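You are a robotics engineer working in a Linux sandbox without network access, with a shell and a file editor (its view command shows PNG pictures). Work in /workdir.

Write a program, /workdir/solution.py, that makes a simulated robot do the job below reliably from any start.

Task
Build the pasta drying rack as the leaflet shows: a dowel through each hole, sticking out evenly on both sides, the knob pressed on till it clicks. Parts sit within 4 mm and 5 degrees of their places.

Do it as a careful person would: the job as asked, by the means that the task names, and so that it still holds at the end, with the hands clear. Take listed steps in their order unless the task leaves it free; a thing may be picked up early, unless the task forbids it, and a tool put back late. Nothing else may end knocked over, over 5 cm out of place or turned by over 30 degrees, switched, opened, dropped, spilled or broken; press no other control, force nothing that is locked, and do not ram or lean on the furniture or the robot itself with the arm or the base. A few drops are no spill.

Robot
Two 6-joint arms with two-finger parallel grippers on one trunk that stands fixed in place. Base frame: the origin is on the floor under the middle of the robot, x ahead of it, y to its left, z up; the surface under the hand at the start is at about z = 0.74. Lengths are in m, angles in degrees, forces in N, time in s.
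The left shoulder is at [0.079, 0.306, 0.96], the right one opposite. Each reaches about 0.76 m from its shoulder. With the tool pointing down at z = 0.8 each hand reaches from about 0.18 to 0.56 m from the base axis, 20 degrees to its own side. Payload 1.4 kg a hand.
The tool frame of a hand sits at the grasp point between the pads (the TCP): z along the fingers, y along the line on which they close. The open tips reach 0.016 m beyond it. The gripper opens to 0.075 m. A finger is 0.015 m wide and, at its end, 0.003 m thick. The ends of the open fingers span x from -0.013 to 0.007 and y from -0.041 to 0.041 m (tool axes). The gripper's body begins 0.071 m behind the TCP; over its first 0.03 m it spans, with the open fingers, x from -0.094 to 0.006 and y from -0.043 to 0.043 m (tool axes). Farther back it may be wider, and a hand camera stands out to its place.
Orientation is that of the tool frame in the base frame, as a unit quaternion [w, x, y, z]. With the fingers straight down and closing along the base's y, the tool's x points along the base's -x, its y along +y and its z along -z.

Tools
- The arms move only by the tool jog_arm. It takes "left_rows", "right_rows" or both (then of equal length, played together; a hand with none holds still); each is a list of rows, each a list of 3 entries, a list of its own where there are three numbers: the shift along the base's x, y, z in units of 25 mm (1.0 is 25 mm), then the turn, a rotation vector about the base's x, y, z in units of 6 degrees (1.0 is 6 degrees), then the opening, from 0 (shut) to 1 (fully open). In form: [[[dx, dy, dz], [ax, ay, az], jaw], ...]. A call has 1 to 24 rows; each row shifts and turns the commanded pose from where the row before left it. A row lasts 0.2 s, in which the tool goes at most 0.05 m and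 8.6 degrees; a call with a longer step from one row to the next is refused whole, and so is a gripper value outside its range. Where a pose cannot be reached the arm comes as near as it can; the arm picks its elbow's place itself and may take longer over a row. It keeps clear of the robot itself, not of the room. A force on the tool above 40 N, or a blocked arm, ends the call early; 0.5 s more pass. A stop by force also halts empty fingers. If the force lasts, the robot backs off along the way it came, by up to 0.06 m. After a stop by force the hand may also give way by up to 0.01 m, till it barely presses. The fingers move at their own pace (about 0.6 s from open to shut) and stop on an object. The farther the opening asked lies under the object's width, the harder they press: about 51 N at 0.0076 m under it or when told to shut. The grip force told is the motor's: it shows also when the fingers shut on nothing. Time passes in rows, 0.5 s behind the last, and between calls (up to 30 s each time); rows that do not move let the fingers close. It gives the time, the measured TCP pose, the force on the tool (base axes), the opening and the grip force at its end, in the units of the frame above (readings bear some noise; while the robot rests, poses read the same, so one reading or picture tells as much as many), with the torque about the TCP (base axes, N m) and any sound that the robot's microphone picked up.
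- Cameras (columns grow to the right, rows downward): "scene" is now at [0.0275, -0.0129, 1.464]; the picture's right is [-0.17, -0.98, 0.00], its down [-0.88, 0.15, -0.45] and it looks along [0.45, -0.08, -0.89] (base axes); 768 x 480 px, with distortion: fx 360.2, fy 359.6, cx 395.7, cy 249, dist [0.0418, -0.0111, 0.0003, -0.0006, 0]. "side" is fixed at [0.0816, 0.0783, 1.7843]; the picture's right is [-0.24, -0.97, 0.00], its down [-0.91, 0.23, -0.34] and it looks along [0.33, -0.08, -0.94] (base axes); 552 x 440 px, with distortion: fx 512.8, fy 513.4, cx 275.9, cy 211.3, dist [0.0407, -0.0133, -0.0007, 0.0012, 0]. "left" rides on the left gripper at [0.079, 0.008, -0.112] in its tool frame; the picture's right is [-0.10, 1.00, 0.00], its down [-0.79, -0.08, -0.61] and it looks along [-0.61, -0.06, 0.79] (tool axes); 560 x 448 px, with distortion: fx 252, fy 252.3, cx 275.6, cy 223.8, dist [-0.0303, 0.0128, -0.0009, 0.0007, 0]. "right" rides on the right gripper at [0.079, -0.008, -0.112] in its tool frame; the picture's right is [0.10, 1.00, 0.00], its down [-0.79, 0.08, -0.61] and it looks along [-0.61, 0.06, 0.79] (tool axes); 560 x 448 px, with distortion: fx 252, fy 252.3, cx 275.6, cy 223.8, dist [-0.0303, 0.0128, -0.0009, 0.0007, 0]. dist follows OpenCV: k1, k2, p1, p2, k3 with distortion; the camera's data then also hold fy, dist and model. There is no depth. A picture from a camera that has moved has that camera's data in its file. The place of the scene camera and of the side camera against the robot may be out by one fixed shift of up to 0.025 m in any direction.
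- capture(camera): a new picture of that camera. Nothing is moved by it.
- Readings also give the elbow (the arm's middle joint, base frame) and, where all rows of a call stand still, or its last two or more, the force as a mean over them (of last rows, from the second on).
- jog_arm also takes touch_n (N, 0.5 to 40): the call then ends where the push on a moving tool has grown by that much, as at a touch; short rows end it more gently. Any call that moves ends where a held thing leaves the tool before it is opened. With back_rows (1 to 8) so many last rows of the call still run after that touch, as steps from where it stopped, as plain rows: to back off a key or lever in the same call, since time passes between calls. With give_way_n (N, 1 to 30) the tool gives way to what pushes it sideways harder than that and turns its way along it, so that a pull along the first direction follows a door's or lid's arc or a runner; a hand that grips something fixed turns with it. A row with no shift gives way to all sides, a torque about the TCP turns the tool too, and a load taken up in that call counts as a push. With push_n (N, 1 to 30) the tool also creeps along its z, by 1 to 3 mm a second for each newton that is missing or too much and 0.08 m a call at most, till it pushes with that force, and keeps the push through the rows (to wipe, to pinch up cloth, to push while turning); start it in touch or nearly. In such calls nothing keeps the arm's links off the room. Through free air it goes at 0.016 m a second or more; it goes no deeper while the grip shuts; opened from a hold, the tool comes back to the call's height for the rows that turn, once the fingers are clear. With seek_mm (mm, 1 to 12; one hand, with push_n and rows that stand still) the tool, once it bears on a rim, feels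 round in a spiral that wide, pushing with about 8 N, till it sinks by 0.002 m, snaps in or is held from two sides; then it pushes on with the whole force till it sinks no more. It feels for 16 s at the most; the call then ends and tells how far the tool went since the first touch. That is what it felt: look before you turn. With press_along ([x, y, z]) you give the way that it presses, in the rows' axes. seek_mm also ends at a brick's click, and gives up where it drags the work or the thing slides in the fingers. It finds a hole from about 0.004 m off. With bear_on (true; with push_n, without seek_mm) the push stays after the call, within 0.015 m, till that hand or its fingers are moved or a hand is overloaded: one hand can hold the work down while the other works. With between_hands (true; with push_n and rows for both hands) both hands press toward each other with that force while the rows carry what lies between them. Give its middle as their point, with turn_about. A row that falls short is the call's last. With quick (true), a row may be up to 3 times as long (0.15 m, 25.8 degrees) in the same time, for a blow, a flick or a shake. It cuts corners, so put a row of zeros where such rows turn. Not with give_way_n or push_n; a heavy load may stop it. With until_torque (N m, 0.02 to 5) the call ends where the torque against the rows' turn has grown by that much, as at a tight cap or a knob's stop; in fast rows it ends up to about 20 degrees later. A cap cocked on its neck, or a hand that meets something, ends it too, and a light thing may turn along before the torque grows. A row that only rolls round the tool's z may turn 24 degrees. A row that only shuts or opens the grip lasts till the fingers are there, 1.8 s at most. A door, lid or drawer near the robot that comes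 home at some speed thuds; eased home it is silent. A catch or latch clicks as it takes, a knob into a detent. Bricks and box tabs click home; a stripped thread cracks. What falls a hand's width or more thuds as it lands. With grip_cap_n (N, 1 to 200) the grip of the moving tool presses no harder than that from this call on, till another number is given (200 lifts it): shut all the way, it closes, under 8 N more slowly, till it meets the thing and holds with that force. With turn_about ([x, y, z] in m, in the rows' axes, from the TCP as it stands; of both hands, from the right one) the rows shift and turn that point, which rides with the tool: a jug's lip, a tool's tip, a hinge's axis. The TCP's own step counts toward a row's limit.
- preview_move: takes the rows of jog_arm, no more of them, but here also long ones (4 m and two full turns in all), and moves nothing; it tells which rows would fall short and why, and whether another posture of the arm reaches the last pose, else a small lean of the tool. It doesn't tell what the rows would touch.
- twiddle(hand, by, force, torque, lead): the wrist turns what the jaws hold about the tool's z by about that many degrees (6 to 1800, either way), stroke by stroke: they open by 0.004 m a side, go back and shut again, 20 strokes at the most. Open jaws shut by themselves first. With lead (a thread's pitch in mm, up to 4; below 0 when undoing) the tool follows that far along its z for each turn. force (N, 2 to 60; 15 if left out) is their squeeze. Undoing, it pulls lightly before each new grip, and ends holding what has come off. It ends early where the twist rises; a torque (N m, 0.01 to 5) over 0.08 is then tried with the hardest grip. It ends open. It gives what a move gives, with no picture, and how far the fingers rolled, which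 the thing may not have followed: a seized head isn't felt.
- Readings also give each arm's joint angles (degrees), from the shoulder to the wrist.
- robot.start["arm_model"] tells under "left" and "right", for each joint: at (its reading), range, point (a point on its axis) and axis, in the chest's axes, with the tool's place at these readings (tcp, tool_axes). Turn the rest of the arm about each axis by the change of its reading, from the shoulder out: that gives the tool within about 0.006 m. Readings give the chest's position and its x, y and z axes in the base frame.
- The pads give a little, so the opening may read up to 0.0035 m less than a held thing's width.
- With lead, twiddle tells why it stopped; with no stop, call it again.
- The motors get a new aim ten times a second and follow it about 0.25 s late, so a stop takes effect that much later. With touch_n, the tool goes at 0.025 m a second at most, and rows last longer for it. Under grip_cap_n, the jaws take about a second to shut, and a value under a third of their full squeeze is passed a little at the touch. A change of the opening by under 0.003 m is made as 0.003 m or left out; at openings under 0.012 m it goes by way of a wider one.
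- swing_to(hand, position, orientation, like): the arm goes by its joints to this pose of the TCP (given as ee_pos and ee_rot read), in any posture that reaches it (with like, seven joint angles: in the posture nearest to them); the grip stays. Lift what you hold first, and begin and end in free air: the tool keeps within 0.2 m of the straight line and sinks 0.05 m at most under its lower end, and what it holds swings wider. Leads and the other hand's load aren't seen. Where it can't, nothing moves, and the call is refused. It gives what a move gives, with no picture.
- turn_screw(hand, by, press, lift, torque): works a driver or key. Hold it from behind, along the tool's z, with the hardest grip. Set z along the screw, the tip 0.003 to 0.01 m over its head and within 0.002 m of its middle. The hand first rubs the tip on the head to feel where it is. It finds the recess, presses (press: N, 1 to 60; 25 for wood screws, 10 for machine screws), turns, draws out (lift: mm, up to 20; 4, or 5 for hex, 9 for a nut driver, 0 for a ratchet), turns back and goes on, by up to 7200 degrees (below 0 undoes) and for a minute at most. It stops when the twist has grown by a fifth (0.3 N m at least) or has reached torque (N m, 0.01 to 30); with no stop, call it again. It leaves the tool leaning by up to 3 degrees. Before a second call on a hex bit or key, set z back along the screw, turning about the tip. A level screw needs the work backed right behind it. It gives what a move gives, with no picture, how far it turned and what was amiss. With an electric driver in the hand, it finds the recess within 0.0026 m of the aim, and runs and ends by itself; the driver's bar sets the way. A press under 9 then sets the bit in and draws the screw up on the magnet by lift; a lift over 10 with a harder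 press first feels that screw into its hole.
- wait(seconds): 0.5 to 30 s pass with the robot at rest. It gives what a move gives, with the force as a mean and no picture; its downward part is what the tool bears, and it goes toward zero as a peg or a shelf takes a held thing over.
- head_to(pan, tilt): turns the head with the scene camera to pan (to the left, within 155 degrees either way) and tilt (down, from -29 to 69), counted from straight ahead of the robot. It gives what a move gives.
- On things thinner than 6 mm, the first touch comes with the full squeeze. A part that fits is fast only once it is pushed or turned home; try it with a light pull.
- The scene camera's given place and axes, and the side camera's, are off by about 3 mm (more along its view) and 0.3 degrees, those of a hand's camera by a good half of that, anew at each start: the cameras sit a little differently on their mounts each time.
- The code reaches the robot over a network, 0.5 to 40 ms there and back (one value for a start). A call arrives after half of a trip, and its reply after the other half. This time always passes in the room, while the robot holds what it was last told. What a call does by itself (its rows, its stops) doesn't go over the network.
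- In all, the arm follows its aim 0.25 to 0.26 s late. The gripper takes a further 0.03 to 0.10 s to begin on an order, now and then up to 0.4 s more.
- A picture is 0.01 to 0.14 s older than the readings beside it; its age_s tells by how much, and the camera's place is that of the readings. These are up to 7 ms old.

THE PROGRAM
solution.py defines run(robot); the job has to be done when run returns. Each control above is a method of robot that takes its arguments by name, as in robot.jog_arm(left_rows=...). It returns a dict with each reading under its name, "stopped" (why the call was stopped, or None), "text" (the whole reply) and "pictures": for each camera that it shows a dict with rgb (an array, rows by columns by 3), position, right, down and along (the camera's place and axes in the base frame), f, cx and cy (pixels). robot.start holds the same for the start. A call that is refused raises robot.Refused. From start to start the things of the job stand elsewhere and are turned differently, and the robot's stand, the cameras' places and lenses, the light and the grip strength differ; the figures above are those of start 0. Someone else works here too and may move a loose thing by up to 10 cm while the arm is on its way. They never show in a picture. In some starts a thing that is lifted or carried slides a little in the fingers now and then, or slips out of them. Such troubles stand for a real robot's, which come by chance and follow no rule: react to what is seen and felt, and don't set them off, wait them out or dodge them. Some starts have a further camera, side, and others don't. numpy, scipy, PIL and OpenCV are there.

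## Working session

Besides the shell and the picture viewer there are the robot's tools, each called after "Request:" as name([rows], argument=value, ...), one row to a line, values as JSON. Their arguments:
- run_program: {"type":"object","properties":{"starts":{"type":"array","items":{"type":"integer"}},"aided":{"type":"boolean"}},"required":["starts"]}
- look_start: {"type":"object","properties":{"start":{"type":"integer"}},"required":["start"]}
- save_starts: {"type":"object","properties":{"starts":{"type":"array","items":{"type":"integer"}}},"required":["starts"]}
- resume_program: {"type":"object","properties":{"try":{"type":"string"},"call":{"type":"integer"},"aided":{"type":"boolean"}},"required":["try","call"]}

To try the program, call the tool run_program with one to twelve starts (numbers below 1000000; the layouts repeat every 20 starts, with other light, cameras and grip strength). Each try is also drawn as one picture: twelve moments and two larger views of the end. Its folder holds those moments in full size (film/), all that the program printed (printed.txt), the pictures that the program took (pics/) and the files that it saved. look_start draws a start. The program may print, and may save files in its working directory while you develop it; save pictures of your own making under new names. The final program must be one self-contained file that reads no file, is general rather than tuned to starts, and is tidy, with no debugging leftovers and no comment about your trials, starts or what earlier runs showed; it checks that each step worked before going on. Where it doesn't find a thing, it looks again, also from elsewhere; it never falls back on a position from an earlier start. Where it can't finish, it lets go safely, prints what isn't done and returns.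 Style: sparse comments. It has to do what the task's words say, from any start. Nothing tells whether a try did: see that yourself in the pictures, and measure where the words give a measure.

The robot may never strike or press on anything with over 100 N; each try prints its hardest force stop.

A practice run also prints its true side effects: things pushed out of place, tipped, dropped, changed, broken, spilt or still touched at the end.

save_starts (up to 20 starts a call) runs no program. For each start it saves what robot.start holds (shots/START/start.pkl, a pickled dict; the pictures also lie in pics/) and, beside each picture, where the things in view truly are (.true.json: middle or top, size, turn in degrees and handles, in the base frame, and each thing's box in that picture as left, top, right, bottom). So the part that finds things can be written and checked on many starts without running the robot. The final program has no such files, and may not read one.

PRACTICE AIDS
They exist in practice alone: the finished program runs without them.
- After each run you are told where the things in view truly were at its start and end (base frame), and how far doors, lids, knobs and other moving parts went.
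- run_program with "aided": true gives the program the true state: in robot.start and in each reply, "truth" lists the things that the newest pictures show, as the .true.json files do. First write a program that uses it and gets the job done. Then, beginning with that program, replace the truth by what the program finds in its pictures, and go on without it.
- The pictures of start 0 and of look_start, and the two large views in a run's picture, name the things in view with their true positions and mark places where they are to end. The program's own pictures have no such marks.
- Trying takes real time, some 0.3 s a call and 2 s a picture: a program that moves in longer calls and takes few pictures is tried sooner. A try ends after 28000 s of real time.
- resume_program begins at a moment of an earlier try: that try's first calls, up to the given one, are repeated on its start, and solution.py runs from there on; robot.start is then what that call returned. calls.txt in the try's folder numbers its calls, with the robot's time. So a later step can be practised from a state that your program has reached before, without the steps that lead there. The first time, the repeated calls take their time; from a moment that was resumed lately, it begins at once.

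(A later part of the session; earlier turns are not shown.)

```bash
cd /workdir; cat src/c_find.py src/d_arm.py
```

```text
# ---------------------------------------------------------------- finding parts on the table

CELL = 0.002
GRID = np.stack(np.meshgrid(np.arange(400) * CELL + 0.1, np.arange(700) * CELL - 0.7, indexing='ij'), -1)
LYING = np.array([[0, 0, 1], [0, -1, 0], [1, 0, 0.0]])
LEAFLET_TOP, LEAFLET_LEAN = 1.005, 29


def plane(z):
    return np.dstack([GRID, np.full(GRID.shape[:2], z)])


def white_balance(pic):
    """The gains that give the table top its usual colour."""
    view = View(pic, Body(camera_pose(pic)), None)
    uv = view.project(plane(TABLE)[50:250:3, 150:550:3])
    rgb = view.sample(view.rgb, uv)[view.within(uv)]
    rgb = rgb[(rgb.max(1) > 110) & (rgb.max(1) < 250) & (rgb.max(1) < 1.33 * rgb.min(1))]
    if len(rgb) < 200:
        return 1.0
    gain = np.array([205, 201, 184]) / np.median(rgb, 0)
    return gain * np.clip(gain[1], 0.9, 1.15) / gain[1]


def top_view(view, z, bodies=()):
    """The colour classes as seen from above at this height, and where neither arms nor the bodies hide them."""
    P, eye = plane(z), view.eye.place
    uv, coarse = view.project(P), P[::2, ::2].reshape(-1, 3)
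    free = view.sees(coarse)
    for body in bodies:
        back = inv(body.world)
        free &= ~body.shape.hides(apply(back, eye), apply(back, coarse), 0.003)
    free = np.kron(free.reshape(P[::2, ::2].shape[:2]), np.ones((2, 2), bool))
    known = free & view.within(uv) & ((P - eye) @ view.eye.world[:3, 2] > 0.05)
    return view.sample(view.kinds, uv), known.astype(np.float32)


def outside(P, half, yaw):
    d = abs(P @ turn(Z, yaw)[:2, :2]) - half
    return norm(np.maximum(d, 0), axis=-1) + np.minimum(d.max(-1), 0)


def matches(inner, outer, known, half, border, yaws, count):
    """The best places (score, xy, yaw) for a rectangle of one class with a border of another."""
    n = int((norm(half) + border[1]) / CELL) + 1
    P = np.stack(np.meshgrid(*[np.arange(-n, n + 1) * CELL] * 2, indexing='ij'), -1)
    best, angle = np.zeros(known.shape, np.float32), np.zeros(known.shape)
    for yaw in yaws:
        d, shares = outside(P, half, yaw), []
        for image, kernel in ((inner, ramp(-d, -CELL / 2, CELL / 2)), (outer, (d > border[0]) & (d < border[1]))):
            kernel = (kernel / kernel.sum()).astype(np.float32)
            share, seen = (cv2.filter2D(m, -1, kernel, borderType=cv2.BORDER_CONSTANT) for m in (image * known, known))
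            shares.append(share / (seen + (0.5 if image is inner else 0.1) * (1 - seen)))
        score = shares[0] * shares[1] ** 2
        angle[score > best], best = yaw, np.maximum(score, best)
    found = []
    for _ in range(count):
        k = np.unravel_index(best.argmax(), best.shape)
        found.append((float(best[k]), GRID[k], angle[k]))
        best[outside(GRID - GRID[k], np.multiply(half, 1.6), angle[k]) < 0.006] = 0
    return found


def guesses(view, shape, count, bodies):
    """Likely loose parts of this shape besides the known bodies; each guess lists the ways in which it may lie."""
    z, colour, half, border, step, least = {FOOT: (0.762, WOOD, FOOT_HALF, (0.014, 0.028), 5, 0.45),
                                            POST: (0.758, WOOD, (0.136, POST_HALF), (0.008, 0.022), 2.5, 0.4),
                                            DOWEL: (0.757, PALE, (DOWEL_HALF, 0.004), (0.004, 0.012), 1.25, 0.3),
                                            KNOB: (0.756, RED, (0.011, 0.011), (0.01, 0.02), 180, 0.5)}[shape]
    kinds, known = top_view(view, z, bodies)
    inner, known = kinds[..., colour] * (1 - kinds[..., LIGHT]), known * (1 - kinds[..., DARK])
    for score, xy, yaw in matches(inner, kinds[..., LIGHT], known, half, border, np.arange(0, 180, step), count):
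        T = pose(turn(Z, yaw), [*xy, {FOOT: TABLE, POST: TABLE + POST_HALF}.get(shape, z)])
        if score < least:
            return
        if shape is POST:
            yield [T @ spin(Z, end) @ pose(LYING) @ spin(Z, roll) @ shift(-s * Z)
                   for end in (0, 180) for roll in (0, 90) for s in (0.128, 0.144)]
        else:
            yield T @ shift(np.outer([0, -0.016, 0.016], X)) if shape is DOWEL else [T]


def find_leaflet(view):
    """The pose of the leaflet's foot line, from its upper edge."""
    kinds, known = top_view(view, LEAFLET_TOP)
    known *= (abs(GRID[..., 1]) < 0.45) & (GRID[..., 0] > 0.5)
    paper = kinds[..., LIGHT] * view.sample(ramp(view.rgb.max(2), 125, 150), view.project(plane(LEAFLET_TOP)))
    score, xy, yaw = matches(paper, 1 - paper, known, (0.05, 0.21), (0.0, 0.02), np.arange(-6, 6.1), 1)[0]
    run = (LEAFLET_TOP - TABLE) * np.tan(rad(LEAFLET_LEAN))
    return score, pose(turn(Z, yaw), [*xy, TABLE]) @ shift((0.05 - run) * X)


# ---------------------------------------------------------------- arms

OPENING = 0.075
PARKED = rad([-50, -10, 115, 60, 90, 0])
LEVERS = np.array([0.45, 0.45, 0.4, 0.25, 0.2, 0.15])
STIFFNESS = np.array([330, 330, 450, 13, 13, 13])
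FINGER = np.array([[-0.003, 0.002, 0.006, 0.009], [-0.006, 0.002, -0.008, 0.012], [-0.014, 0.004, -0.026, 0.017],
                   [-0.012, 0.010, -0.048, 0.018], [-0.04, 0.008, -0.05, 0.018], [-0.012, 0.014, -0.068, 0.02],
                   [-0.046, 0.014, -0.068, 0.02], [-0.078, 0.012, -0.068, 0.02]])
FINGERTIPS = [0, 1, len(FINGER), len(FINGER) + 1]
PALM = np.array([[x, y, -0.082, 0.022] for x in (-0.015, -0.073) for y in (-0.033, 0, 0.033)]
                + [[-0.044, 0, z, 0.034] for z in (-0.11, -0.145, -0.185)])
STALK = np.array([[x, 0, -0.125, 0.011] for x in (0.0, 0.02, 0.04, 0.06)] + [[0.085, 0, -0.12, 0.022]])
LINKS = [(4, 4, 0, 0.042), (3, 3, 0, 0.045), (2, 2, 0, 0.065), (1, 2, 0.7, 0.05),
         (2, 3, 0.25, 0.048), (2, 3, 0.5, 0.048), (2, 3, 0.75, 0.048)]


class Trouble(Exception):
    pass


class Slipped(Trouble):
    pass


def travel(a, b):
    return norm((a - b) * LEVERS, axis=-1)


def hand_beads(width):
    finger = FINGER + [0, width / 2, 0, 0]
    return np.vstack([finger, finger * [1, -1, 1, 1], PALM])


def carried(T, beads):
    P = apply(T, beads[:, :3])
    return np.concatenate([P, np.broadcast_to(beads[:, 3:], P.shape[:-1] + (1,))], -1)


def headroom(beads):
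    """Height above whatever may lie on the table."""
    return (beads[..., 2] - beads[..., 3]).min(-1) - TABLE - 0.03


class Obstacles:
    """The solids of some bodies, and spheres."""

    def __init__(self, bodies, beads=()):
        solids = [(b.world, *s) for b in bodies for s in b.shape.solids]
        back = inv([T @ shift((lo + hi) / 2) for T, lo, hi, _ in solids]).astype(np.float32)
        self.R, self.p = back[:, :3, :3].transpose(2, 1, 0).reshape(3, -1), back[:, :3, 3].T
        self.half = np.array([(hi - lo) / 2 for _, lo, hi, _ in solids], np.float32).T
        self.radius, self.beads = np.array([s[3] for s in solids], np.float32), np.array(beads, np.float32)

    def distance(self, beads):
        P = beads[..., :3].reshape(-1, 3).astype(np.float32)
        d = abs((P @ self.R).reshape(len(P), *self.p.shape) + self.p) - self.half
        out = np.maximum(d, 0)
        d = (np.sqrt((out * out).sum(1)) + np.minimum(d.max(1), 0) - self.radius).min(1)
        if len(self.beads):
            c = self.beads[:, :3]
            apart = np.sqrt(np.maximum((P * P).sum(1)[:, None] - 2 * P @ c.T + (c * c).sum(1), 0))
            d = np.minimum(d, (apart - self.beads[:, 3]).min(1) - 0.012)
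        return (d.reshape(beads.shape[:-1]) - beads[..., 3]).min(-1)


class Arm:
    def __init__(self, rig, side, reply):
        self.rig, self.side, belief = rig, side, rig.belief
        self.chain = Chain(reply['arm_model'][side], reply['chest position'])
        self.flange = belief.forget(Flange(self.chain), np.diag(rad([0.9, 0.9, 0.9, 2.0, 2.0, 2.0]) ** 2))
        self.hand = belief.forget(Body(np.eye(4), self.flange), spread(0.9, 0.2))
        self.told = None
        self.read(reply)
        self.mount = inv(self.told) @ camera_pose(reply['pictures'][side])
        self.eye = belief.forget(Body(self.mount.copy(), self.hand), spread(1.5, 0.2))
        self.aim, self.jaw = self.told, self.width / OPENING

    def read(self, reply):
        w, *v = reply[self.side + '_ee_rot']
        self.width = reply[self.side + '_width']
        self.update(pose(Rotation.from_quat([*v, w]).as_matrix(), reply[self.side + '_ee_pos']))

    def update(self, told):
        """Play and sag are learnt from pictures, but hold only near where they were seen."""
        if self.told is not None:
            d = gap(told, self.told)
            way = norm(d[:3]) + 0.2 * norm(d[3:])
            keep = np.exp(-way / 0.12) * (1 - 0.05 * ramp(way, 0.0005, 0.002))
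            self.hand.T = nudge(np.eye(4), keep * gap(self.hand.T, np.eye(4)))
            self.rig.belief.fade(self.hand, keep, (1 - keep ** 2) * spread(0.9, 0.2))
        self.told = told
        self.flange.q = self.chain.inverse(told)
        self.flange.step(0.0)

    @property
    def T(self):
        return self.hand.world

    @property
    def q(self):
        return self.flange.q

    @property
    def other(self):
        return self.rig.arms[self is self.rig.arms[0]]

    @property
    def load(self):
        return next((b for b in self.rig.parts if b.parent is self.hand), None)

    def joints(self, T):
        """The joint readings at which the hand truly has this pose."""
        return self.chain.inverse(T @ inv(self.hand.T)) - self.flange.offsets

    def error(self, T):
        return gap(self.chain.forward(self.joints(T))[0], self.told)

    def beads(self, q, width=None, loaded=True):
        """Spheres that fill the arm and what it holds."""
        T, P, _ = self.chain.forward(q + self.flange.offsets)
        own = [hand_beads(self.width if width is None else width), STALK]
        own += [carried(inv(self.T) @ b.world, b.shape.beads) for b in self.rig.things if loaded and b.rides_on(self.hand)]
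        links = [np.insert(P[..., a, :] * (1 - s) + P[..., b, :] * s, 3, r, -1) for a, b, s, r in LINKS]
        return np.concatenate([carried(T @ self.hand.T, np.vstack(own)), np.stack(links, -2)], -2)

    def obstacles(self, skip=(), beads=()):
        return Obstacles([b for b in self.rig.things + self.rig.fixtures if b not in skip and not b.rides_on(self.hand)], beads)

    def comfort(self, T, obstacles, width, loaded=False):
        """Degrees or millimetres to spare at the worst pose of each sequence; the fingertips may go close."""
        Q = self.joints(T)
        spare = self.chain.margin(Q).min(-1) - 4
        good = spare > 0
        if good.any():
            beads = self.beads(Q[good], width, loaded)
            beads[..., FINGERTIPS, 3] -= 0.008
            spare[good] = np.minimum(spare[good], 1000 * obstacles.distance(beads).min(-1))
        return 30 * np.tanh(spare / 30)

    def play(self, aims, rest=2, jaw=None):
        """Send the arm through these commanded poses, one row each."""
        self.jaw = self.jaw if jaw is None else jaw / OPENING
        aims = [self.aim] + list(aims)
        aims = np.array(aims + aims[-1:] * rest)
        rows = [[(d[:3] / 0.025).tolist(), (deg(d[3:]) / 6).tolist(), min(self.jaw, 1.0)] for d in gap(aims[1:], aims[:-1])]
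        for k in range(0, len(rows), 24):
            reply = self.rig.call('jog_arm', **{self.side + '_rows': rows[k:k + 24]})
            stopped = reply['stopped'] or 'out of reach' in reply['text'] and 'out of reach'
            self.aim = self.told if stopped else aims[min(k + 24, len(rows))]
            self.rig.feel()
            if stopped:
                raise Trouble(f'the {self.side} arm was stopped: {stopped}')

    def shift(self, d, pace=0.02, rest=2):
        d = np.r_[d, np.zeros(6 - len(d))]
        n = int(max(norm(d[:3]) / pace, norm(d[3:]) / min(6 * pace, rad(7)))) + 1
        self.play([nudge(self.aim, d * k / n) for k in range(1, n + 1)], rest)

    def line(self, T, pace=0.012):
        self.shift(self.error(T), pace)

    def settle(self, T, within=0.0012):
        self.line(T)
        for _ in range(3):
            d = self.error(T)
            if norm(d[:3]) > 0.009:
                raise Trouble(f'something is in the way of the {self.side} hand')
            if norm(d[:3]) > within or norm(d[3:]) > 6 * within:
                self.shift(d, rest=1)

    def grip(self, width):
        self.play([], jaw=width)

    def bear(self, force, steady):
        """Add to the force on what the hand holds, by bending the soft joints, and keep it over the steady pose."""
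        q = self.chain.inverse(self.aim) + force @ self.chain.jacobian(self.q)[:3] / STIFFNESS
        drift = gap(steady, self.told) * [1, 1, 0, 1, 1, 1]
        self.shift(gap(self.chain.forward(q)[0], self.aim) + 0.6 * drift, 0.004, 1)

    def route(self, goal):
        """Joint-space waypoints to the goal that keep clear of everything, or None."""
        obstacles, ends = self.obstacles(beads=self.other.beads(self.other.q, loaded=False)), np.array([self.q, goal])

        def room(Q):
            beads = self.beads(Q)
            return np.stack([obstacles.distance(beads), headroom(beads)], -1)

        def clear(Q):
            need = np.minimum(0.022, (at_ends - 0.002 + 0.12 * travel(Q[:, None], ends)[..., None]).min(1))
            return (room(Q) >= need).all(1)

        def free(a, b):
            return clear(np.linspace(a, b, int(travel(a, b) / 0.012) + 2)).all()

        at_ends = room(ends)
        if at_ends[1, 0] < min(at_ends[0, 0], -0.01) or self.chain.margin(goal) < 1:
            return None
        if free(*ends):
            return [goal]
        rng, first, last = self.rig.rng, [], []
        for scatter in (0.25, 0.5):
            T = self.chain.forward(ends)[0][rng.integers(2, size=300)]
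            away = rng.normal(size=(300, 3)) * 0.15 * scatter + 0.05 * Z - T[:, :3, 2] * rng.uniform(0, 0.12, (300, 1))
            vias = ends[0] + rng.uniform(size=(500, 1)) * (goal - ends[0]) + rng.normal(size=(500, 6)) * scatter
            vias = np.vstack([self.chain.inverse(shift(away) @ T), vias + rad([0, -15, -5, 0, 0, 0])])
            vias = vias[self.chain.margin(vias) > 4]
            vias = vias[clear(vias)]
            vias = vias[np.argsort(travel(vias[:, None], ends).sum(1))]
            for via in np.vstack([vias[:80], vias[80::4]]):
                a, b = free(ends[0], via), free(via, goal)
                if a and b:
                    return [via, goal]
                pairs = [(via, q) for q in last if a] + [(p, via) for p in first if b]
                for p, q in sorted(pairs, key=lambda pair: travel(*pair))[:6]:
                    if free(p, q):
                        return [p, q, goal]
                first, last = first + [via] * int(a), last + [via] * int(b)
        return None

    def go(self, goal, jaw=None):
        """Move through free air to a pose or to joint angles."""
        goal = self.joints(goal) if goal.ndim == 2 else goal
        path = self.route(goal)
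        if path is None:
            raise Trouble(f'there is no free way for the {self.side} arm')
        aims, start = [], self.chain.inverse(self.aim)
        for end in path:
            n, excess = 0, 2
            while excess > 1:
                n = max(n + 1, int(n * excess))
                leg = self.chain.forward(np.linspace(start, end, n + 1))[0]
                steps = gap(leg[1:], leg[:-1])
                excess = max(norm(steps[:, :3], axis=1).max() / 0.035, norm(steps[:, 3:], axis=1).max() / rad(8))
            aims, start = aims + list(leg[1:]) + [leg[-1]], end
        self.play(aims, 2, jaw)

    def park(self):
        if self.load is None and travel(self.q, PARKED) > 0.03:
            self.go(PARKED)

    def back_off(self):
        """Get clear of what is near, by the straight move that leaves most room."""
        ways = unit(np.array([Z, X + 0.6 * Z, -self.T[:3, 2], Z - self.T[:3, 2]]))
        moves = ways[:, None] * np.array([0.04, 0.02])[:, None]
        T = shift(moves.reshape(-1, 1, 3) * [[0.5], [1]]) @ self.T
        obstacles = self.obstacles(beads=self.other.beads(self.other.q, loaded=False))
        ease = self.comfort(T.reshape(-1, 1, 4, 4), obstacles, self.width, True).reshape(-1, 2).sum(1)
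        self.shift(moves.reshape(-1, 3)[np.argmax(ease + 3 * np.repeat(ways[:, 2], 2))])

    def viewpoints(self, points, near, far, sweep=(), count=9000):
        """Free postures in which this hand's camera sees all the points, and the camera's places in them."""
        rng, points = self.rig.rng, np.atleast_2d(points)
        toward = unit(rng.normal(size=(count, 3)) * [1, 1, 0.7] + 0.5 * unit(points[0] - self.chain.base) - 0.7 * Z)
        side = unit(np.cross(Z, toward))
        R = np.stack([np.cross(side, toward), side, toward], -1) @ turn(Z, rng.normal(size=count) * 70)
        R = R @ turn(Y, rng.uniform(6, 50, count)) @ turn(X, rng.uniform(-25, 25, count))
        eyes = points.mean(0) - toward * rng.uniform(near, far, (count, 1))
        T = pose(R, eyes - R @ self.eye.T[:3, 3])
        Q, C = self.joints(T), apply(inv(T @ self.eye.T), points)
        keep = (self.chain.margin(Q) > 8) & (abs(C[..., :2]) < C[..., 2:] * [0.95, 0.78]).all((1, 2))
        Q, T, eyes, other = Q[keep], T[keep], eyes[keep], self.other.beads(self.other.q, loaded=False)
        keep = (sight(self.eye.T[:3, 3], apply(inv(T), points), hand_beads(OPENING)) > 0.003).all(1)
        keep &= (sight(eyes, points, other) > 0).all(1)
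        Q, eyes = Q[keep], eyes[keep]
        beads = self.beads(Q, OPENING)
        keep = (self.obstacles(beads=np.vstack([other, *sweep])).distance(beads) > 0.025) & (headroom(beads) > 0.01)
        return Q[keep], eyes[keep]

    def visit(self, Q, score):
        """Go to the best of these postures that can be got to."""
        for k in np.argsort(-score)[:6]:
            try:
                self.go(Q[k], OPENING)
                return k
            except Slipped:
                raise
            except Trouble:
                continue
        raise Trouble(f'the {self.side} camera has no place to look from')
```

```bash
cd /workdir; cat src/e_rig.py
```

```text
# ---------------------------------------------------------------- the robot and what it knows of the table

Handling = namedtuple('Handling', 'name grasps turns opening width way tip depth')


def grasps_from_above(place, tilts, depth):
    return np.array([shift(place) @ spin(Z, half_turn) @ spin(Y, -tilt) @ pose(DOWN) @ shift([0.003, 0, -depth])
                     for half_turn in (0, 180) for tilt in tilts])


HANDLING = {
    FOOT: Handling('foot', grasps_from_above([0, (FOOT_HALF[1] + MORTISE_HALF[1]) / 2, 0.023], range(-20, 21, 10), 0.009),
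                   spin(Z, [0, 180]), 0.067, FOOT_HALF[1] - MORTISE_HALF[1], -Z, np.zeros(3), 0.0),
    POST: Handling('post', np.concatenate([spin(Z, roll) @ pose(LYING.T) @ grasps_from_above([0.156, 0, 0], range(-20, 41, 10), 0.002)
                                           for roll in (0, 90, 180, 270)]),
                   spin(Z, [0]), 0.055, 2 * POST_HALF, -Z, np.zeros(3), TENON),
    DOWEL: Handling('dowel', grasps_from_above([-0.112, 0, 0], range(-40, 41, 10), 0.004),
                    spin(Z, [0, 180]), 0.03, 2 * DOWEL_RADIUS, X, DOWEL_HALF * X, DOWEL_HALF + POST_HALF),
    KNOB: Handling('knob', grasps_from_above([0, 0, 0], range(20, 46, 5), 0.005)[:6],
                   spin(Z, np.arange(0, 360, 15)), 0.055, 2 * KNOB_RADIUS, -Z, -KNOB_RADIUS * Z, PIN)}


def fixture(lo, hi, T=np.eye(4)):
    shape = Shape()
    shape.solids = [(np.array(lo, float), np.array(hi, float), 0.0)]
    return Body(T, shape=shape)


class Rig:
    def __init__(self, robot):
        self.robot, self.belief, self.rng = robot, Belief(), np.random.default_rng(0)
        self.parts = [self.belief.forget(Body(np.eye(4), None, shape), spread(0, 0))
                      for shape in [FOOT, POST, KNOB] + [DOWEL] * len(HOLES)]
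        self.foot, self.post, self.knob, *self.dowels = self.parts
        self.missing, self.untouched = list(self.parts), set(self.parts)
        self.fixtures = [fixture([-1, -2, 0], [2, 2, TABLE]), fixture([-0.3, -0.43, 0.795], [0.158, 0.43, 0.862]),
                         fixture([-0.05, -0.04, 0.8], [0.05, 0.04, 1.5])]
        self.gains = {name: white_balance(pic) for name, pic in robot.start['pictures'].items()}
        self.arms = [Arm(self, side, robot.start) for side in ('left', 'right')]
        self.scene_eye, self.sounds = None, []

    @property
    def things(self):
        """The parts whose places are known."""
        return [b for b in self.parts if not any(b is m or b.rides_on(m) for m in self.missing)]

    def lose(self, body):
        if body not in self.missing:
            self.missing.append(body)
        self.untouched.discard(body)
        body.parent = None

    def call(self, name, **arguments):
        try:
            reply = getattr(self.robot, name)(**arguments)
        except self.robot.Refused as refusal:
            raise Trouble(f'{name} was refused: {refusal}')
        for arm in self.arms:
            arm.read(reply)
        self.sounds.append(str(reply.get('heard', '')))
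        return reply

    def feel(self):
        for arm in self.arms:
            body = arm.load
            if body and arm.width < 0.6 * HANDLING[body.shape].width:
                self.lose(body)
                raise Slipped(f'the {HANDLING[body.shape].name} slipped out of the {arm.side} hand')

    def picture(self, arm=None):
        name = arm.side if arm else 'scene'
        pic = self.robot.capture(camera=name)['pictures'][name]
        if arm:
            arm.update(camera_pose(pic) @ inv(arm.mount))
        elif self.scene_eye is None:
            self.scene_eye = self.belief.forget(Body(camera_pose(pic)), spread(12, 0.35))
        beads = [carried(a.T, hand_beads(a.width)) if a is arm else a.beads(a.q, loaded=False) for a in self.arms]
        return View(pic, arm.eye if arm else self.scene_eye, np.vstack(beads), self.gains[name])

    def astray(self, views, body):
        hits, in_sight = support(views, body)
        return in_sight >= 10 and hits < (0.25 if body.shape is KNOB else 0.45) * in_sight

    def observe(self, views, bodies):
        """Learn from the views; gives the bodies that aren't where they were believed to be."""
        bodies, saved = [b for b in bodies if b in self.things], self.belief.save()
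        self.belief.fit(views, bodies, self.things)
        astray = [b for b in bodies if self.astray(views, b)]
        if astray:
            self.belief.restore(saved)
            self.belief.fit(views, [b for b in bodies if b not in astray], self.things)
        return astray

    def choose(self, views, body, ways, others=()):
        """Try each way in which the body may lie and keep the best, if the views bear it out."""
        best, kept = 0, None
        for T in ways:
            with self.belief.supposing():
                body.T = T
                self.belief.fit(views, [body, *others], self.things)
                hits, in_sight = support(views, body)
                if hits >= 4 and not self.astray(views, body) and 1000 + 2 * hits - in_sight > best + 1:
                    best, kept = 1000 + 2 * hits - in_sight, self.belief.save()
        if kept:
            self.belief.restore(kept)
        return kept is not None

    def find(self, view):
        for shape in HANDLING:
            wanted = [b for b in self.missing if b.shape is shape]
            for ways in guesses(view, shape, len(wanted) + 3, self.things) if wanted else []:
                body, saved = wanted[0], self.belief.save()
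                flat = body in self.untouched or shape is FOOT
                body.T = ways[0]
                self.belief.forget(body, spread([6, 6, 0.6], [0.1, 0.1, 2]) if flat else spread([7, 7, 6], 2))
                self.belief.tie(body, view.eye)
                self.missing.remove(body)
                if self.choose([view], body, ways):
                    wanted.remove(body)
                else:
                    self.missing.append(body)
                    self.belief.restore(saved)
                if not wanted:
                    break

    def look_around(self):
        """Views of the table: first from the head, then from the hands."""
        for arm in self.arms:
            arm.park()
        yield self.picture()
        for y in (0.05, -0.1, 0.25, -0.3, 0.0, -0.2):
            arm, spot = self.arms[y < 0], np.array([self.rng.uniform(0.3, 0.45), y, TABLE])
            if arm.load is None:
                Q, eyes = arm.viewpoints(spot, 0.36, 0.45)
                arm.visit(Q, unit(eyes - spot)[:, 2])
                yield self.picture(arm)
                arm.park()

    def survey(self):
        """Check the parts that lie or stand on the table, and find those that are missing."""
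        for view in self.look_around():
            loose = [b for b in self.things if b.parent is None]
            for body in loose:
                self.belief.loosen(body, spread([2, 2, 0.1], [0.05, 0.05, 1]))
            for body in self.observe([view], loose):
                self.lose(body)
            self.find(view)
            if not self.missing:
                return
        raise Trouble('not found: ' + ', '.join(HANDLING[b.shape].name for b in self.missing))

    def calibrate(self):
        """Learn each arm's joint offsets from unlike views of the parts."""
        for arm in self.arms:
            arm.other.park()
            seen = []
            for _ in range(4):
                large = [b for b in (self.foot, self.post) if b in self.things]
                if len(large) < 2:
                    raise Trouble('a part was moved')
                Q, eyes = arm.viewpoints([self.foot.place, apply(self.post.world, 0.14 * Z)], 0.27, 0.36)
                room = np.minimum(arm.obstacles().distance(arm.beads(Q)), headroom(arm.beads(Q)))
                novelty = np.min([norm(Q - q, axis=1) for q in seen] or [Q[:, 0] * 0], 0)
                seen.append(Q[arm.visit(Q, np.minimum(novelty, 1.3) + unit(eyes - self.foot.place)[:, 2]
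                                        + np.minimum(room, 0.06) * 30)])
                view = self.picture(arm)
                for body in self.observe([view], large + [self.knob] if len(seen) == 1 else self.things):
                    if body in large:
                        self.lose(body)

    def furnish(self):
        """Fence off the leaflet, the dowel rests and whatever stands beside the parts."""
        for arm in self.arms:
            arm.park()
        view = self.picture()
        self.observe([view], self.things)
        P = np.vstack([carried(b.world, b.shape.beads) for b in self.things])
        self.area = P[:, :2].min(0), P[:, :2].max(0)
        (_, right), (far, left) = self.area
        score, T = find_leaflet(view)
        if score < 0.15 or T[0, 3] < far:
            T = shift([far + 0.015, 0, TABLE])
        self.fixtures += [fixture([0, -0.5, -0.1], [0.1, 0.9, 0.31], T @ spin(Y, LEAFLET_LEAN)),
                          fixture([0, left + 0.085, 0], [1, 1, 0.83]), fixture([0, -1, 0], [1, right - 0.085, 0.83])]
        self.rests = [fixture([-0.095, -0.03, -0.02], [0.095, 0.03, -0.005], d.world) for d in self.dowels]
```

```bash
cd /workdir; cat src/f_job.py
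```

```text
# ---------------------------------------------------------------- the job

HOVER, STANDOFF = 0.05, 0.02
SEATED = shift((FOOT_HEIGHT - TENON) * Z) @ spin(Z, [90, -90])
CAPPED = shift((POST_TOP + KNOB_RADIUS) * Z) @ spin(Z, np.arange(0, 360, 15))
Plan = namedtuple('Plan', 'comfort arm body turn grasp seat')


def threaded(k):
    """The poses of a dowel in hole k, in the post's frame."""
    along = deg(np.arctan2(*hole_axis(k)[1::-1]))
    return np.concatenate([shift(HOLES[k] * Z) @ spin(Z, along + end) @ spin(X, np.arange(-90, 91, 15)) for end in (0, 180)])


def off_table(T):
    """The hand's pose, raised as far as needed to keep its fingertips off the table."""
    lowest = apply(T, [[-0.011, 0, 0.016], [0.005, 0, 0.016]])[..., 2].min(-1)
    return shift(np.multiply.outer(np.maximum(TABLE + 0.001 - lowest, 0), Z)) @ T


class Job(Rig):
    def __init__(self, robot):
        super().__init__(robot)
        self.holes, self.homes, self.clicked = [None] * len(HOLES), {}, False

    # Planning

    def pick_comfort(self, arm, body):
        """By turn of the body and grasp."""
        how = HANDLING[body.shape]
        T = body.world @ how.turns[:, None] @ how.grasps
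        raised = off_table(T)
        ease = arm.comfort(shift(np.outer([0, HOVER / 2, HOVER], Z)) @ raised[:, :, None], arm.obstacles([body]), how.opening)
        return ease - 500 * (raised - T)[..., 2, 3]

    def plan(self, bodies, host, seats):
        """The most comfortable way to bring one of the bodies to one of the seats, which are in the host's frame."""
        how, best = HANDLING[bodies[0].shape], (-np.inf, Plan(-99, *[None] * 5))
        strokes = shift(-np.outer(np.linspace(0, how.depth + STANDOFF, 5), how.way))
        path = (host.world @ seats if host else seats)[:, None] @ strokes
        others = [b for b in self.things if b not in bodies and b not in (host, self.foot) and b.parent is not self.post]
        room = 1000 * Obstacles(others + self.fixtures[1:]).distance(carried(path[:, -1], bodies[0].shape.beads)) + 10
        held = [arm for arm in self.arms if arm.load in bodies]
        for arm in held or self.arms:
            if held:
                bodies, grasps, ease = [arm.load], inv(arm.load.T)[None], np.full((1, 1, 1), 30.0)
            else:
                grasps, ease = how.grasps, np.array([self.pick_comfort(arm, b) for b in bodies])
            usable, obstacles = ease.max((0, 1)), arm.obstacles(bodies if len(bodies) == 1 else ())
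            supply = (ease.max((1, 2)) > 3).sum()
            for g in np.flatnonzero(usable > 0):
                T = path @ grasps[g]
                fit = arm.comfort(np.concatenate([T, T[:, :1] @ shift(-0.04 * Z)], 1), obstacles, how.opening)
                fit = np.minimum(fit, room)
                b, t = np.unravel_index(ease[..., g].argmax(), ease.shape[:2])
                comfort = min(fit.max(), usable[g])
                score = comfort + 0.5 * (fit.max() + usable[g]) + 1.5 * supply
                if score > best[0]:
                    best = score, Plan(comfort, arm, bodies[b], how.turns[t], grasps[g], seats[fit.argmax()])
        return best[1]

    def spare_dowels(self):
        return [d for d in self.dowels if d in self.things and d.parent is not self.post]

    def footing(self, T):
        """The room round the foot if it stood there, leaving the knob aside."""
        loose = [b for b in self.things if b.parent is None and b not in (self.foot, self.knob)]
        return Obstacles(loose + self.fixtures[1:] + self.rests).distance(carried(T, FOOT.beads))

    def rehearse(self, spot, least):
        """The least comfort of threading all dowels with the foot standing there."""
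        with self.belief.supposing():
            self.knob.T = shift(-Z)
            worst = 30 if spot is self.foot.T else self.plan([self.foot], None, spot @ spin(Z, [0, 180])).comfort + 6
            self.foot.T = spot
            for k in range(-1, len(HOLES)):
                if worst > least:
                    host, bodies, seats = (self.foot, [self.post], SEATED) if k < 0 else (self.post, self.spare_dowels(), threaded(k))
                    plan = self.plan(bodies, host, seats)
                    worst = min(worst, plan.comfort + 4)
                    if plan.body:
                        plan.body.parent, plan.body.T = host, plan.seat
        return worst

    def knob_comfort(self, spot, place):
        """How well the knob could be fetched from this place once the rack stands finished on that spot."""
        with self.belief.supposing():
            self.foot.T, self.knob.T = spot, place
            self.post.parent, self.post.T = self.foot, SEATED[0]
            for k, dowel in enumerate(self.dowels):
                dowel.parent, dowel.T = self.post, threaded(k)[0]
            room = 1000 * Obstacles([self.foot]).distance(carried(place, KNOB.beads))
            return min(room - 4, self.plan([self.knob], self.post, CAPPED).comfort) if room > 10 else -99

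    def choose_spot(self):
        """Where the foot should stand: both rows of holes at about 45 degrees, with room for the dowels' tails."""
        (near, right), (far, left) = self.area
        spots = np.array([pose(turn(Z, yaw), [x, y, TABLE]) for x in np.arange(max(near + 0.085, 0.27), far, 0.01)
                          for y in np.arange(right, left, 0.015) for yaw in (45, 135)])
        spots = spots[self.footing(spots) > 0.01]
        knob = norm(apply(inv(spots), self.knob.place)[:, :2], axis=1)
        cost = (norm(spots[:, :2, 3] - [0.4, (left + right) / 2], axis=1) + 0.3 * norm(spots[:, :3, 3] - self.foot.place, axis=1)
                - 0.5 * np.minimum(knob, 0.2) - np.minimum(self.footing(spots), 0.025))
        best, chosen = self.rehearse(self.foot.T, 8), self.foot.T
        if best > 14 and self.knob_comfort(chosen, self.knob.T) > 6:
            return chosen
        best = best if best > 8 else 0
        for n, spot in enumerate(spots[np.argsort(cost)][:150]):
            comfort = self.rehearse(spot, best)
            if comfort > best:
                best, chosen = comfort, spot
            if best > 16 - n / 6:
                break
        return chosen

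    # Moving parts

    def slacken(self, body, mm, degrees):
        """Allow for a held body having slid in the fingers."""
        B = np.eye(6)
        B[:3, 3:] = -skew(body.T[:3, 3])
        self.belief.loosen(body, B @ spread(mm, degrees) @ B.T)

    def jostle(self):
        """Allow for the rack having been touched."""
        self.belief.loosen(self.foot, spread([1.2, 1.2, 0.05], [0.1, 0.1, 0.5]))
        if self.post.parent is self.foot:
            self.belief.loosen(self.post, spread(0.1, [0.8, 0.8, 0.4]))

    def confirm(self, arms, bodies):
        views = [self.picture(arm) for arm in arms]
        astray = self.observe(views, bodies)
        if astray:
            for body in astray:
                if body.parent in [arm.hand for arm in self.arms]:
                    self.slacken(body, [8, 1, 8], [2, 7, 2])
                else:
                    self.belief.loosen(body, spread([8, 8, 0.5], [0.3, 0.3, 4]) if body.parent is None else spread(0.5, 2))
            astray = self.observe(views, bodies)
        for body in astray:
            if body.parent is None:
                self.lose(body)
        if astray:
            raise Trouble(f'the {HANDLING[astray[0].shape].name} is not where it was')
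        return views

    def inspect(self, arm, body, at):
        """Look at a body from two sides."""
        Q, eyes = arm.viewpoints(at, 0.18, 0.28)
        sides, last = unit(eyes - at), unit(arm.eye.place - at)
        for _ in range(2):
            last = sides[arm.visit(Q, np.minimum(norm(sides - last, axis=1), 1) + 0.5 * sides[:, 2] - travel(Q, arm.q))]
            self.confirm([arm], [body])

    def pick(self, plan):
        arm, body, how = plan.arm, plan.body, HANDLING[plan.body.shape]

        def grasp(height):
            return shift(height * Z) @ off_table(body.world @ plan.grasp)

        body.T = body.T @ plan.turn
        arm.other.park()
        if self.belief.doubt(body, None, grasp(0)[:3, 3]) > 0.004:
            self.inspect(arm, body, body.place)
        arm.go(grasp(HOVER), how.opening)
        self.belief.loosen(body, spread([3, 3, 0.1], [0.05, 0.05, 1]))
        self.confirm([arm], [body])
        arm.settle(grasp(0.6 * HOVER), 0.002)
        self.confirm([arm], [body])
        try:
            arm.settle(grasp(0))
            arm.grip(0)
            if not -0.005 < arm.width - how.width < 0.003:
                raise Trouble(f'the {arm.side} hand missed the {how.name}')
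        except Trouble:
            arm.grip(how.opening)
            arm.shift(HOVER * Z)
            self.lose(body)
            raise
        self.homes[body] = body.T
        self.untouched.discard(body)
        self.belief.attach(body, arm.hand)
        self.slacken(body, 1, 0.7)
        arm.shift(0.02 * Z, 0.01, 0)
        arm.back_off()

    def put_down(self, arm, place):
        body, how = arm.load, HANDLING[arm.load.shape]
        arm.go(shift(HOVER * Z) @ place @ inv(body.T))
        self.slacken(body, [2, 0.5, 2], 1.5)
        self.observe([self.picture(arm), self.picture()], [body])
        arm.settle(shift(0.015 * Z) @ place @ inv(body.T), 0.002)
        arm.line(shift(-0.002 * Z) @ place @ inv(body.T), 0.005)
        body.parent, body.T = None, place
        self.belief.forget(body, spread([3, 3, 0.5], [0.1, 0.1, 2]))
        arm.grip(how.opening)
        arm.shift(HOVER * Z)
        self.confirm([arm], [body])

    def fetch(self, bodies, host, seats):
        """Get one of the bodies into a hand so that it can reach a seat."""
        for _ in range(4):
            plan, held = self.plan(bodies, host, seats), [arm for arm in self.arms if arm.load in bodies]
            if held and plan.comfort > 0:
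                return plan
            if held:
                self.put_down(held[0], self.homes[held[0].load])
            elif plan.comfort > 0:
                self.pick(plan)
        raise Trouble(f'the {HANDLING[bodies[0].shape].name} cannot be brought to its place')

    def release(self, arm, host):
        body = arm.load
        self.belief.attach(body, host)
        arm.grip(HANDLING[body.shape].opening)
        arm.shift(-0.04 * arm.T[:3, 2], 0.012)
        self.jostle()

    def watch(self, arm, points, way, poses):
        """Bring the other hand's camera to two places, at right angles round the way in and clear of these poses."""
        eye = arm.other
        Q, places = eye.viewpoints(points, 0.15, 0.32, arm.beads(arm.joints(poses), HANDLING[arm.load.shape].opening))
        if not len(Q):
            raise Trouble(f'the {eye.side} camera has no place to look from')
        sides = unit(places - points[0])
        across = unit(np.cross(sides, way))
        worth = -3 * norm(places - points[0], axis=1) - 2 * (sides @ way + 0.2) ** 2
        angle = norm(np.cross(across[:, None], across), axis=2)
        k = eye.visit(Q, worth + (worth + 1.5 * angle).max(1) + 0.2 * sides[:, 2] - 0.1 * travel(Q, eye.q))
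        yield
        eye.visit(Q, worth + 1.5 * angle[k] - 0.1 * travel(Q, eye.q))
        yield

    def enter(self, plan, host, sights):
        """Line the held body up with its seat and start it in; sights are points to keep in view, from the mouth."""
        arm, body, how = plan.arm, plan.body, HANDLING[plan.body.shape]
        cameras = [arm.other, arm] if body.shape is KNOB else [arm.other]
        bodies = [body, host] + [self.foot] * (host is self.post)

        def goal(short):
            return host.world @ plan.seat @ shift(-np.multiply.outer(how.depth + short, how.way))

        def miss(short):
            return apply(goal(short), how.tip) - apply(body.world, how.tip)

        arm.other.park()
        arm.go(goal(STANDOFF) @ inv(body.T))
        for _ in range(3):
            way, mouth = goal(0)[:3, :3] @ how.way, apply(goal(0), how.tip)
            poses = goal(np.linspace(-how.depth, STANDOFF, 5)) @ inv(body.T)
            poses = np.concatenate([poses, poses[:1] @ shift(-0.04 * Z)])
            self.slacken(body, [2, 0.5, 2], [0.5, 1.5, 0.7])
            self.jostle()
            for _ in self.watch(arm, mouth + np.array([way * a + Z * b for a, b in sights]), way, poses):
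                views = self.confirm(cameras, bodies)
                if body.shape is DOWEL:
                    self.slacken(body, [2, 0, 2], 0)
                    self.choose(views, body, body.T @ shift(np.outer([0, -0.008, 0.008, -0.016, 0.016], X)), bodies[1:])
                for _ in range(2):
                    if norm(gap(goal(0), body.world)[3:]) > rad(0.7) or norm(miss(0.01)) > 0.004:
                        arm.line(goal(0.01) @ inv(body.T))
                        self.confirm(cameras, bodies)
            for _ in range(7):
                arm.shift(miss(0.0025), 0.004)
                self.confirm(cameras, bodies)
                if norm(np.cross(miss(0.0025), way)) < 0.0008 and norm(miss(0.0025)) < 0.002:
                    break
            t, side = np.arange(1, 21)[:, None], unit(np.cross(way, X + Z))
            stir = np.cos(1.25 * t) * side + np.sin(1.25 * t) * np.cross(way, side)
            arm.play(shift(0.00045 * t * way + 0.0005 * np.minimum(np.minimum(t, 20 - t), 3) * stir) @ arm.aim, 0)
            arm.shift(min(0.011, how.depth / 2) * way, 0.002)
            self.jostle()
            self.slacken(body, 0.2, 0.2)
            self.confirm(cameras, bodies)
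            if -miss(0) @ way > min(0.008, how.depth / 2):
                return way
            arm.shift(-0.025 * way, 0.006)
        raise Trouble(f'the {how.name} would not go in')

    # The steps

    def get_ready(self):
        for arm in self.arms:
            arm.park()
        self.call('head_to', pan=-5, tilt=58)
        self.call('wait', seconds=0.5)

    def clear_knob(self, spot):
        """Move the knob if it lies where the foot goes or where the finished rack would bar the way to it."""
        if self.knob.parent is None and self.knob_comfort(spot, self.knob.T) > 6:
            return
        (near, right), (far, left) = self.area
        places = shift([[x, y, TABLE + KNOB_RADIUS] for x in np.arange(max(near, 0.2), far, 0.02) for y in np.arange(right, left, 0.02)])
        others = [b for b in self.things if b is not self.knob]
        places = places[Obstacles(others + self.fixtures[1:] + self.rests).distance(carried(places, KNOB.beads)) > 0.02]
        best, chosen = 3, None
        for place in places[np.argsort(norm(places[:, :3, 3] - self.knob.place, axis=1))]:
            comfort = self.knob_comfort(spot, place)
            if comfort > best:
                comfort = min(comfort, self.plan([self.knob], None, place @ HANDLING[KNOB].turns).comfort)
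            if comfort > best:
                best, chosen = comfort, place
            if best > 8:
                break
        if chosen is not None:
            plan = self.fetch([self.knob], None, chosen @ HANDLING[KNOB].turns)
            self.put_down(plan.arm, plan.seat)

    def place_foot(self):
        for arm in self.arms:
            if arm.load:
                self.put_down(arm, self.homes[arm.load])
        spot = self.choose_spot()
        stay = spot is self.foot.T
        self.clear_knob(spot)
        if not stay:
            plan = self.fetch([self.foot], None, spot @ spin(Z, [0, 180]))
            self.put_down(plan.arm, plan.seat)
            if norm(gap(self.foot.T, plan.seat) * [1, 1, 1, 0, 0, 0.1]) > 0.012:
                raise Trouble('the foot came to stand off its spot')

    def set_post(self):
        if self.post.parent is self.foot:
            return
        plan = self.fetch([self.post], self.foot, SEATED)
        arm, bodies = plan.arm, [self.post, self.foot]
        self.enter(plan, self.foot, [(0, 0), (0, 0.07)])
        for _ in range(4):
            arm.shift(-0.008 * Z, 0.003)
            self.jostle()
            self.slacken(self.post, 0.5, 0.3)
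            self.confirm([arm.other], bodies)
            if gap(self.post.world, self.foot.world @ plan.seat)[2] < 0.0015:
                break
        else:
            arm.shift(0.06 * Z, 0.008)
            raise Trouble('the post sticks in the foot')
        arm.shift(gap(arm.told, arm.aim)[2] * Z)
        self.release(arm, self.foot)
        self.post.T = plan.seat
        self.belief.forget(self.post, spread([0.5, 0.5, 0.3], 1))
        self.confirm([arm.other], bodies)

    def offset(self, k):
        """The move that would leave the dowel in hole k sticking out evenly."""
        axis = self.post.world[:3, :3] @ hole_axis(k)
        return axis * ((apply(self.post.world, HOLES[k] * Z) - self.holes[k].place) @ axis)

    def stroke(self, arm, k):
        """Slide the held dowel to the middle, let go, and look at it."""
        dowel = self.holes[k] = arm.load
        bodies, level = [dowel, self.post, self.foot], [1, 1, 0]
        try:
            for _ in range(12):
                d = self.offset(k) * level
                if norm(d) < 0.001:
                    break
                arm.shift(unit(d) * min(norm(d), 0.035), 0.006)
                self.jostle()
                self.slacken(dowel, 0.3, 0.15)
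                self.confirm([arm.other], bodies)
        finally:
            if arm.load and norm(self.offset(k)) < 0.1:
                self.release(arm, self.post)
            else:
                back, self.holes[k] = -self.offset(k) * level, None
                if arm.load:
                    arm.shift(unit(back) * (0.175 - norm(back)), 0.008)
        if self.holes[k]:
            self.belief.loosen(dowel, spread([2, 0.3, 0.3], [0, 0.5, 0.5], dowel.T[:3, :3]))
            self.confirm([arm.other, None], bodies)

    def thread(self, k):
        if self.holes[k] is None:
            plan = self.fetch(self.spare_dowels(), self.post, threaded(k))
            self.enter(plan, self.post, [(0, 0), (-0.06, 0), (0, -0.03)])
            self.stroke(plan.arm, k)
        if self.holes[k] is None or norm(self.offset(k)) > 0.0025:
            raise Trouble(f'dowel {k + 1} is not in the middle')

    def press_knob(self):
        if self.clicked:
            return
        plan = self.fetch([self.knob], self.post, CAPPED)
        arm, self.sounds = plan.arm, []
        self.enter(plan, self.post, [(0.008, 0), (0.05, 0)])
        steady = arm.told
        try:
            for _ in range(14):
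                if any(word in ''.join(self.sounds) for word in ('snap', 'click')):
                    self.clicked = True
                    break
                arm.bear(-3 * Z, steady)
        finally:
            arm.shift(gap(arm.told, arm.aim), 0.008)
            if arm.load and not self.clicked:
                arm.shift(0.03 * Z, 0.006)
        if not self.clicked:
            raise Trouble('the knob did not click')
        self.release(arm, self.post)

    def attempt(self, step, *arguments):
        for tries_left in range(4, -1, -1):
            try:
                return step(*arguments)
            except Trouble:
                if not tries_left:
                    raise
            with suppress(Trouble):
                self.recover()

    def recover(self):
        self.call('wait', seconds=1.5)
        with suppress(Slipped):
            self.feel()
        for arm in self.arms:
            try:
                arm.park()
            except Trouble:
                arm.back_off()
        self.survey()

    def build(self):
        self.attempt(self.get_ready)
        self.attempt(self.survey)
        self.attempt(self.calibrate)
        self.attempt(self.furnish)
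        self.attempt(self.place_foot)
        self.attempt(self.set_post)
        for k in range(len(HOLES)):
            self.attempt(self.thread, k)
        self.attempt(self.press_knob)
        self.attempt(self.survey)


def run(robot):
    job = Job(robot)
    try:
        job.build()
    except Trouble as trouble:
        print('Not done:', trouble)
```

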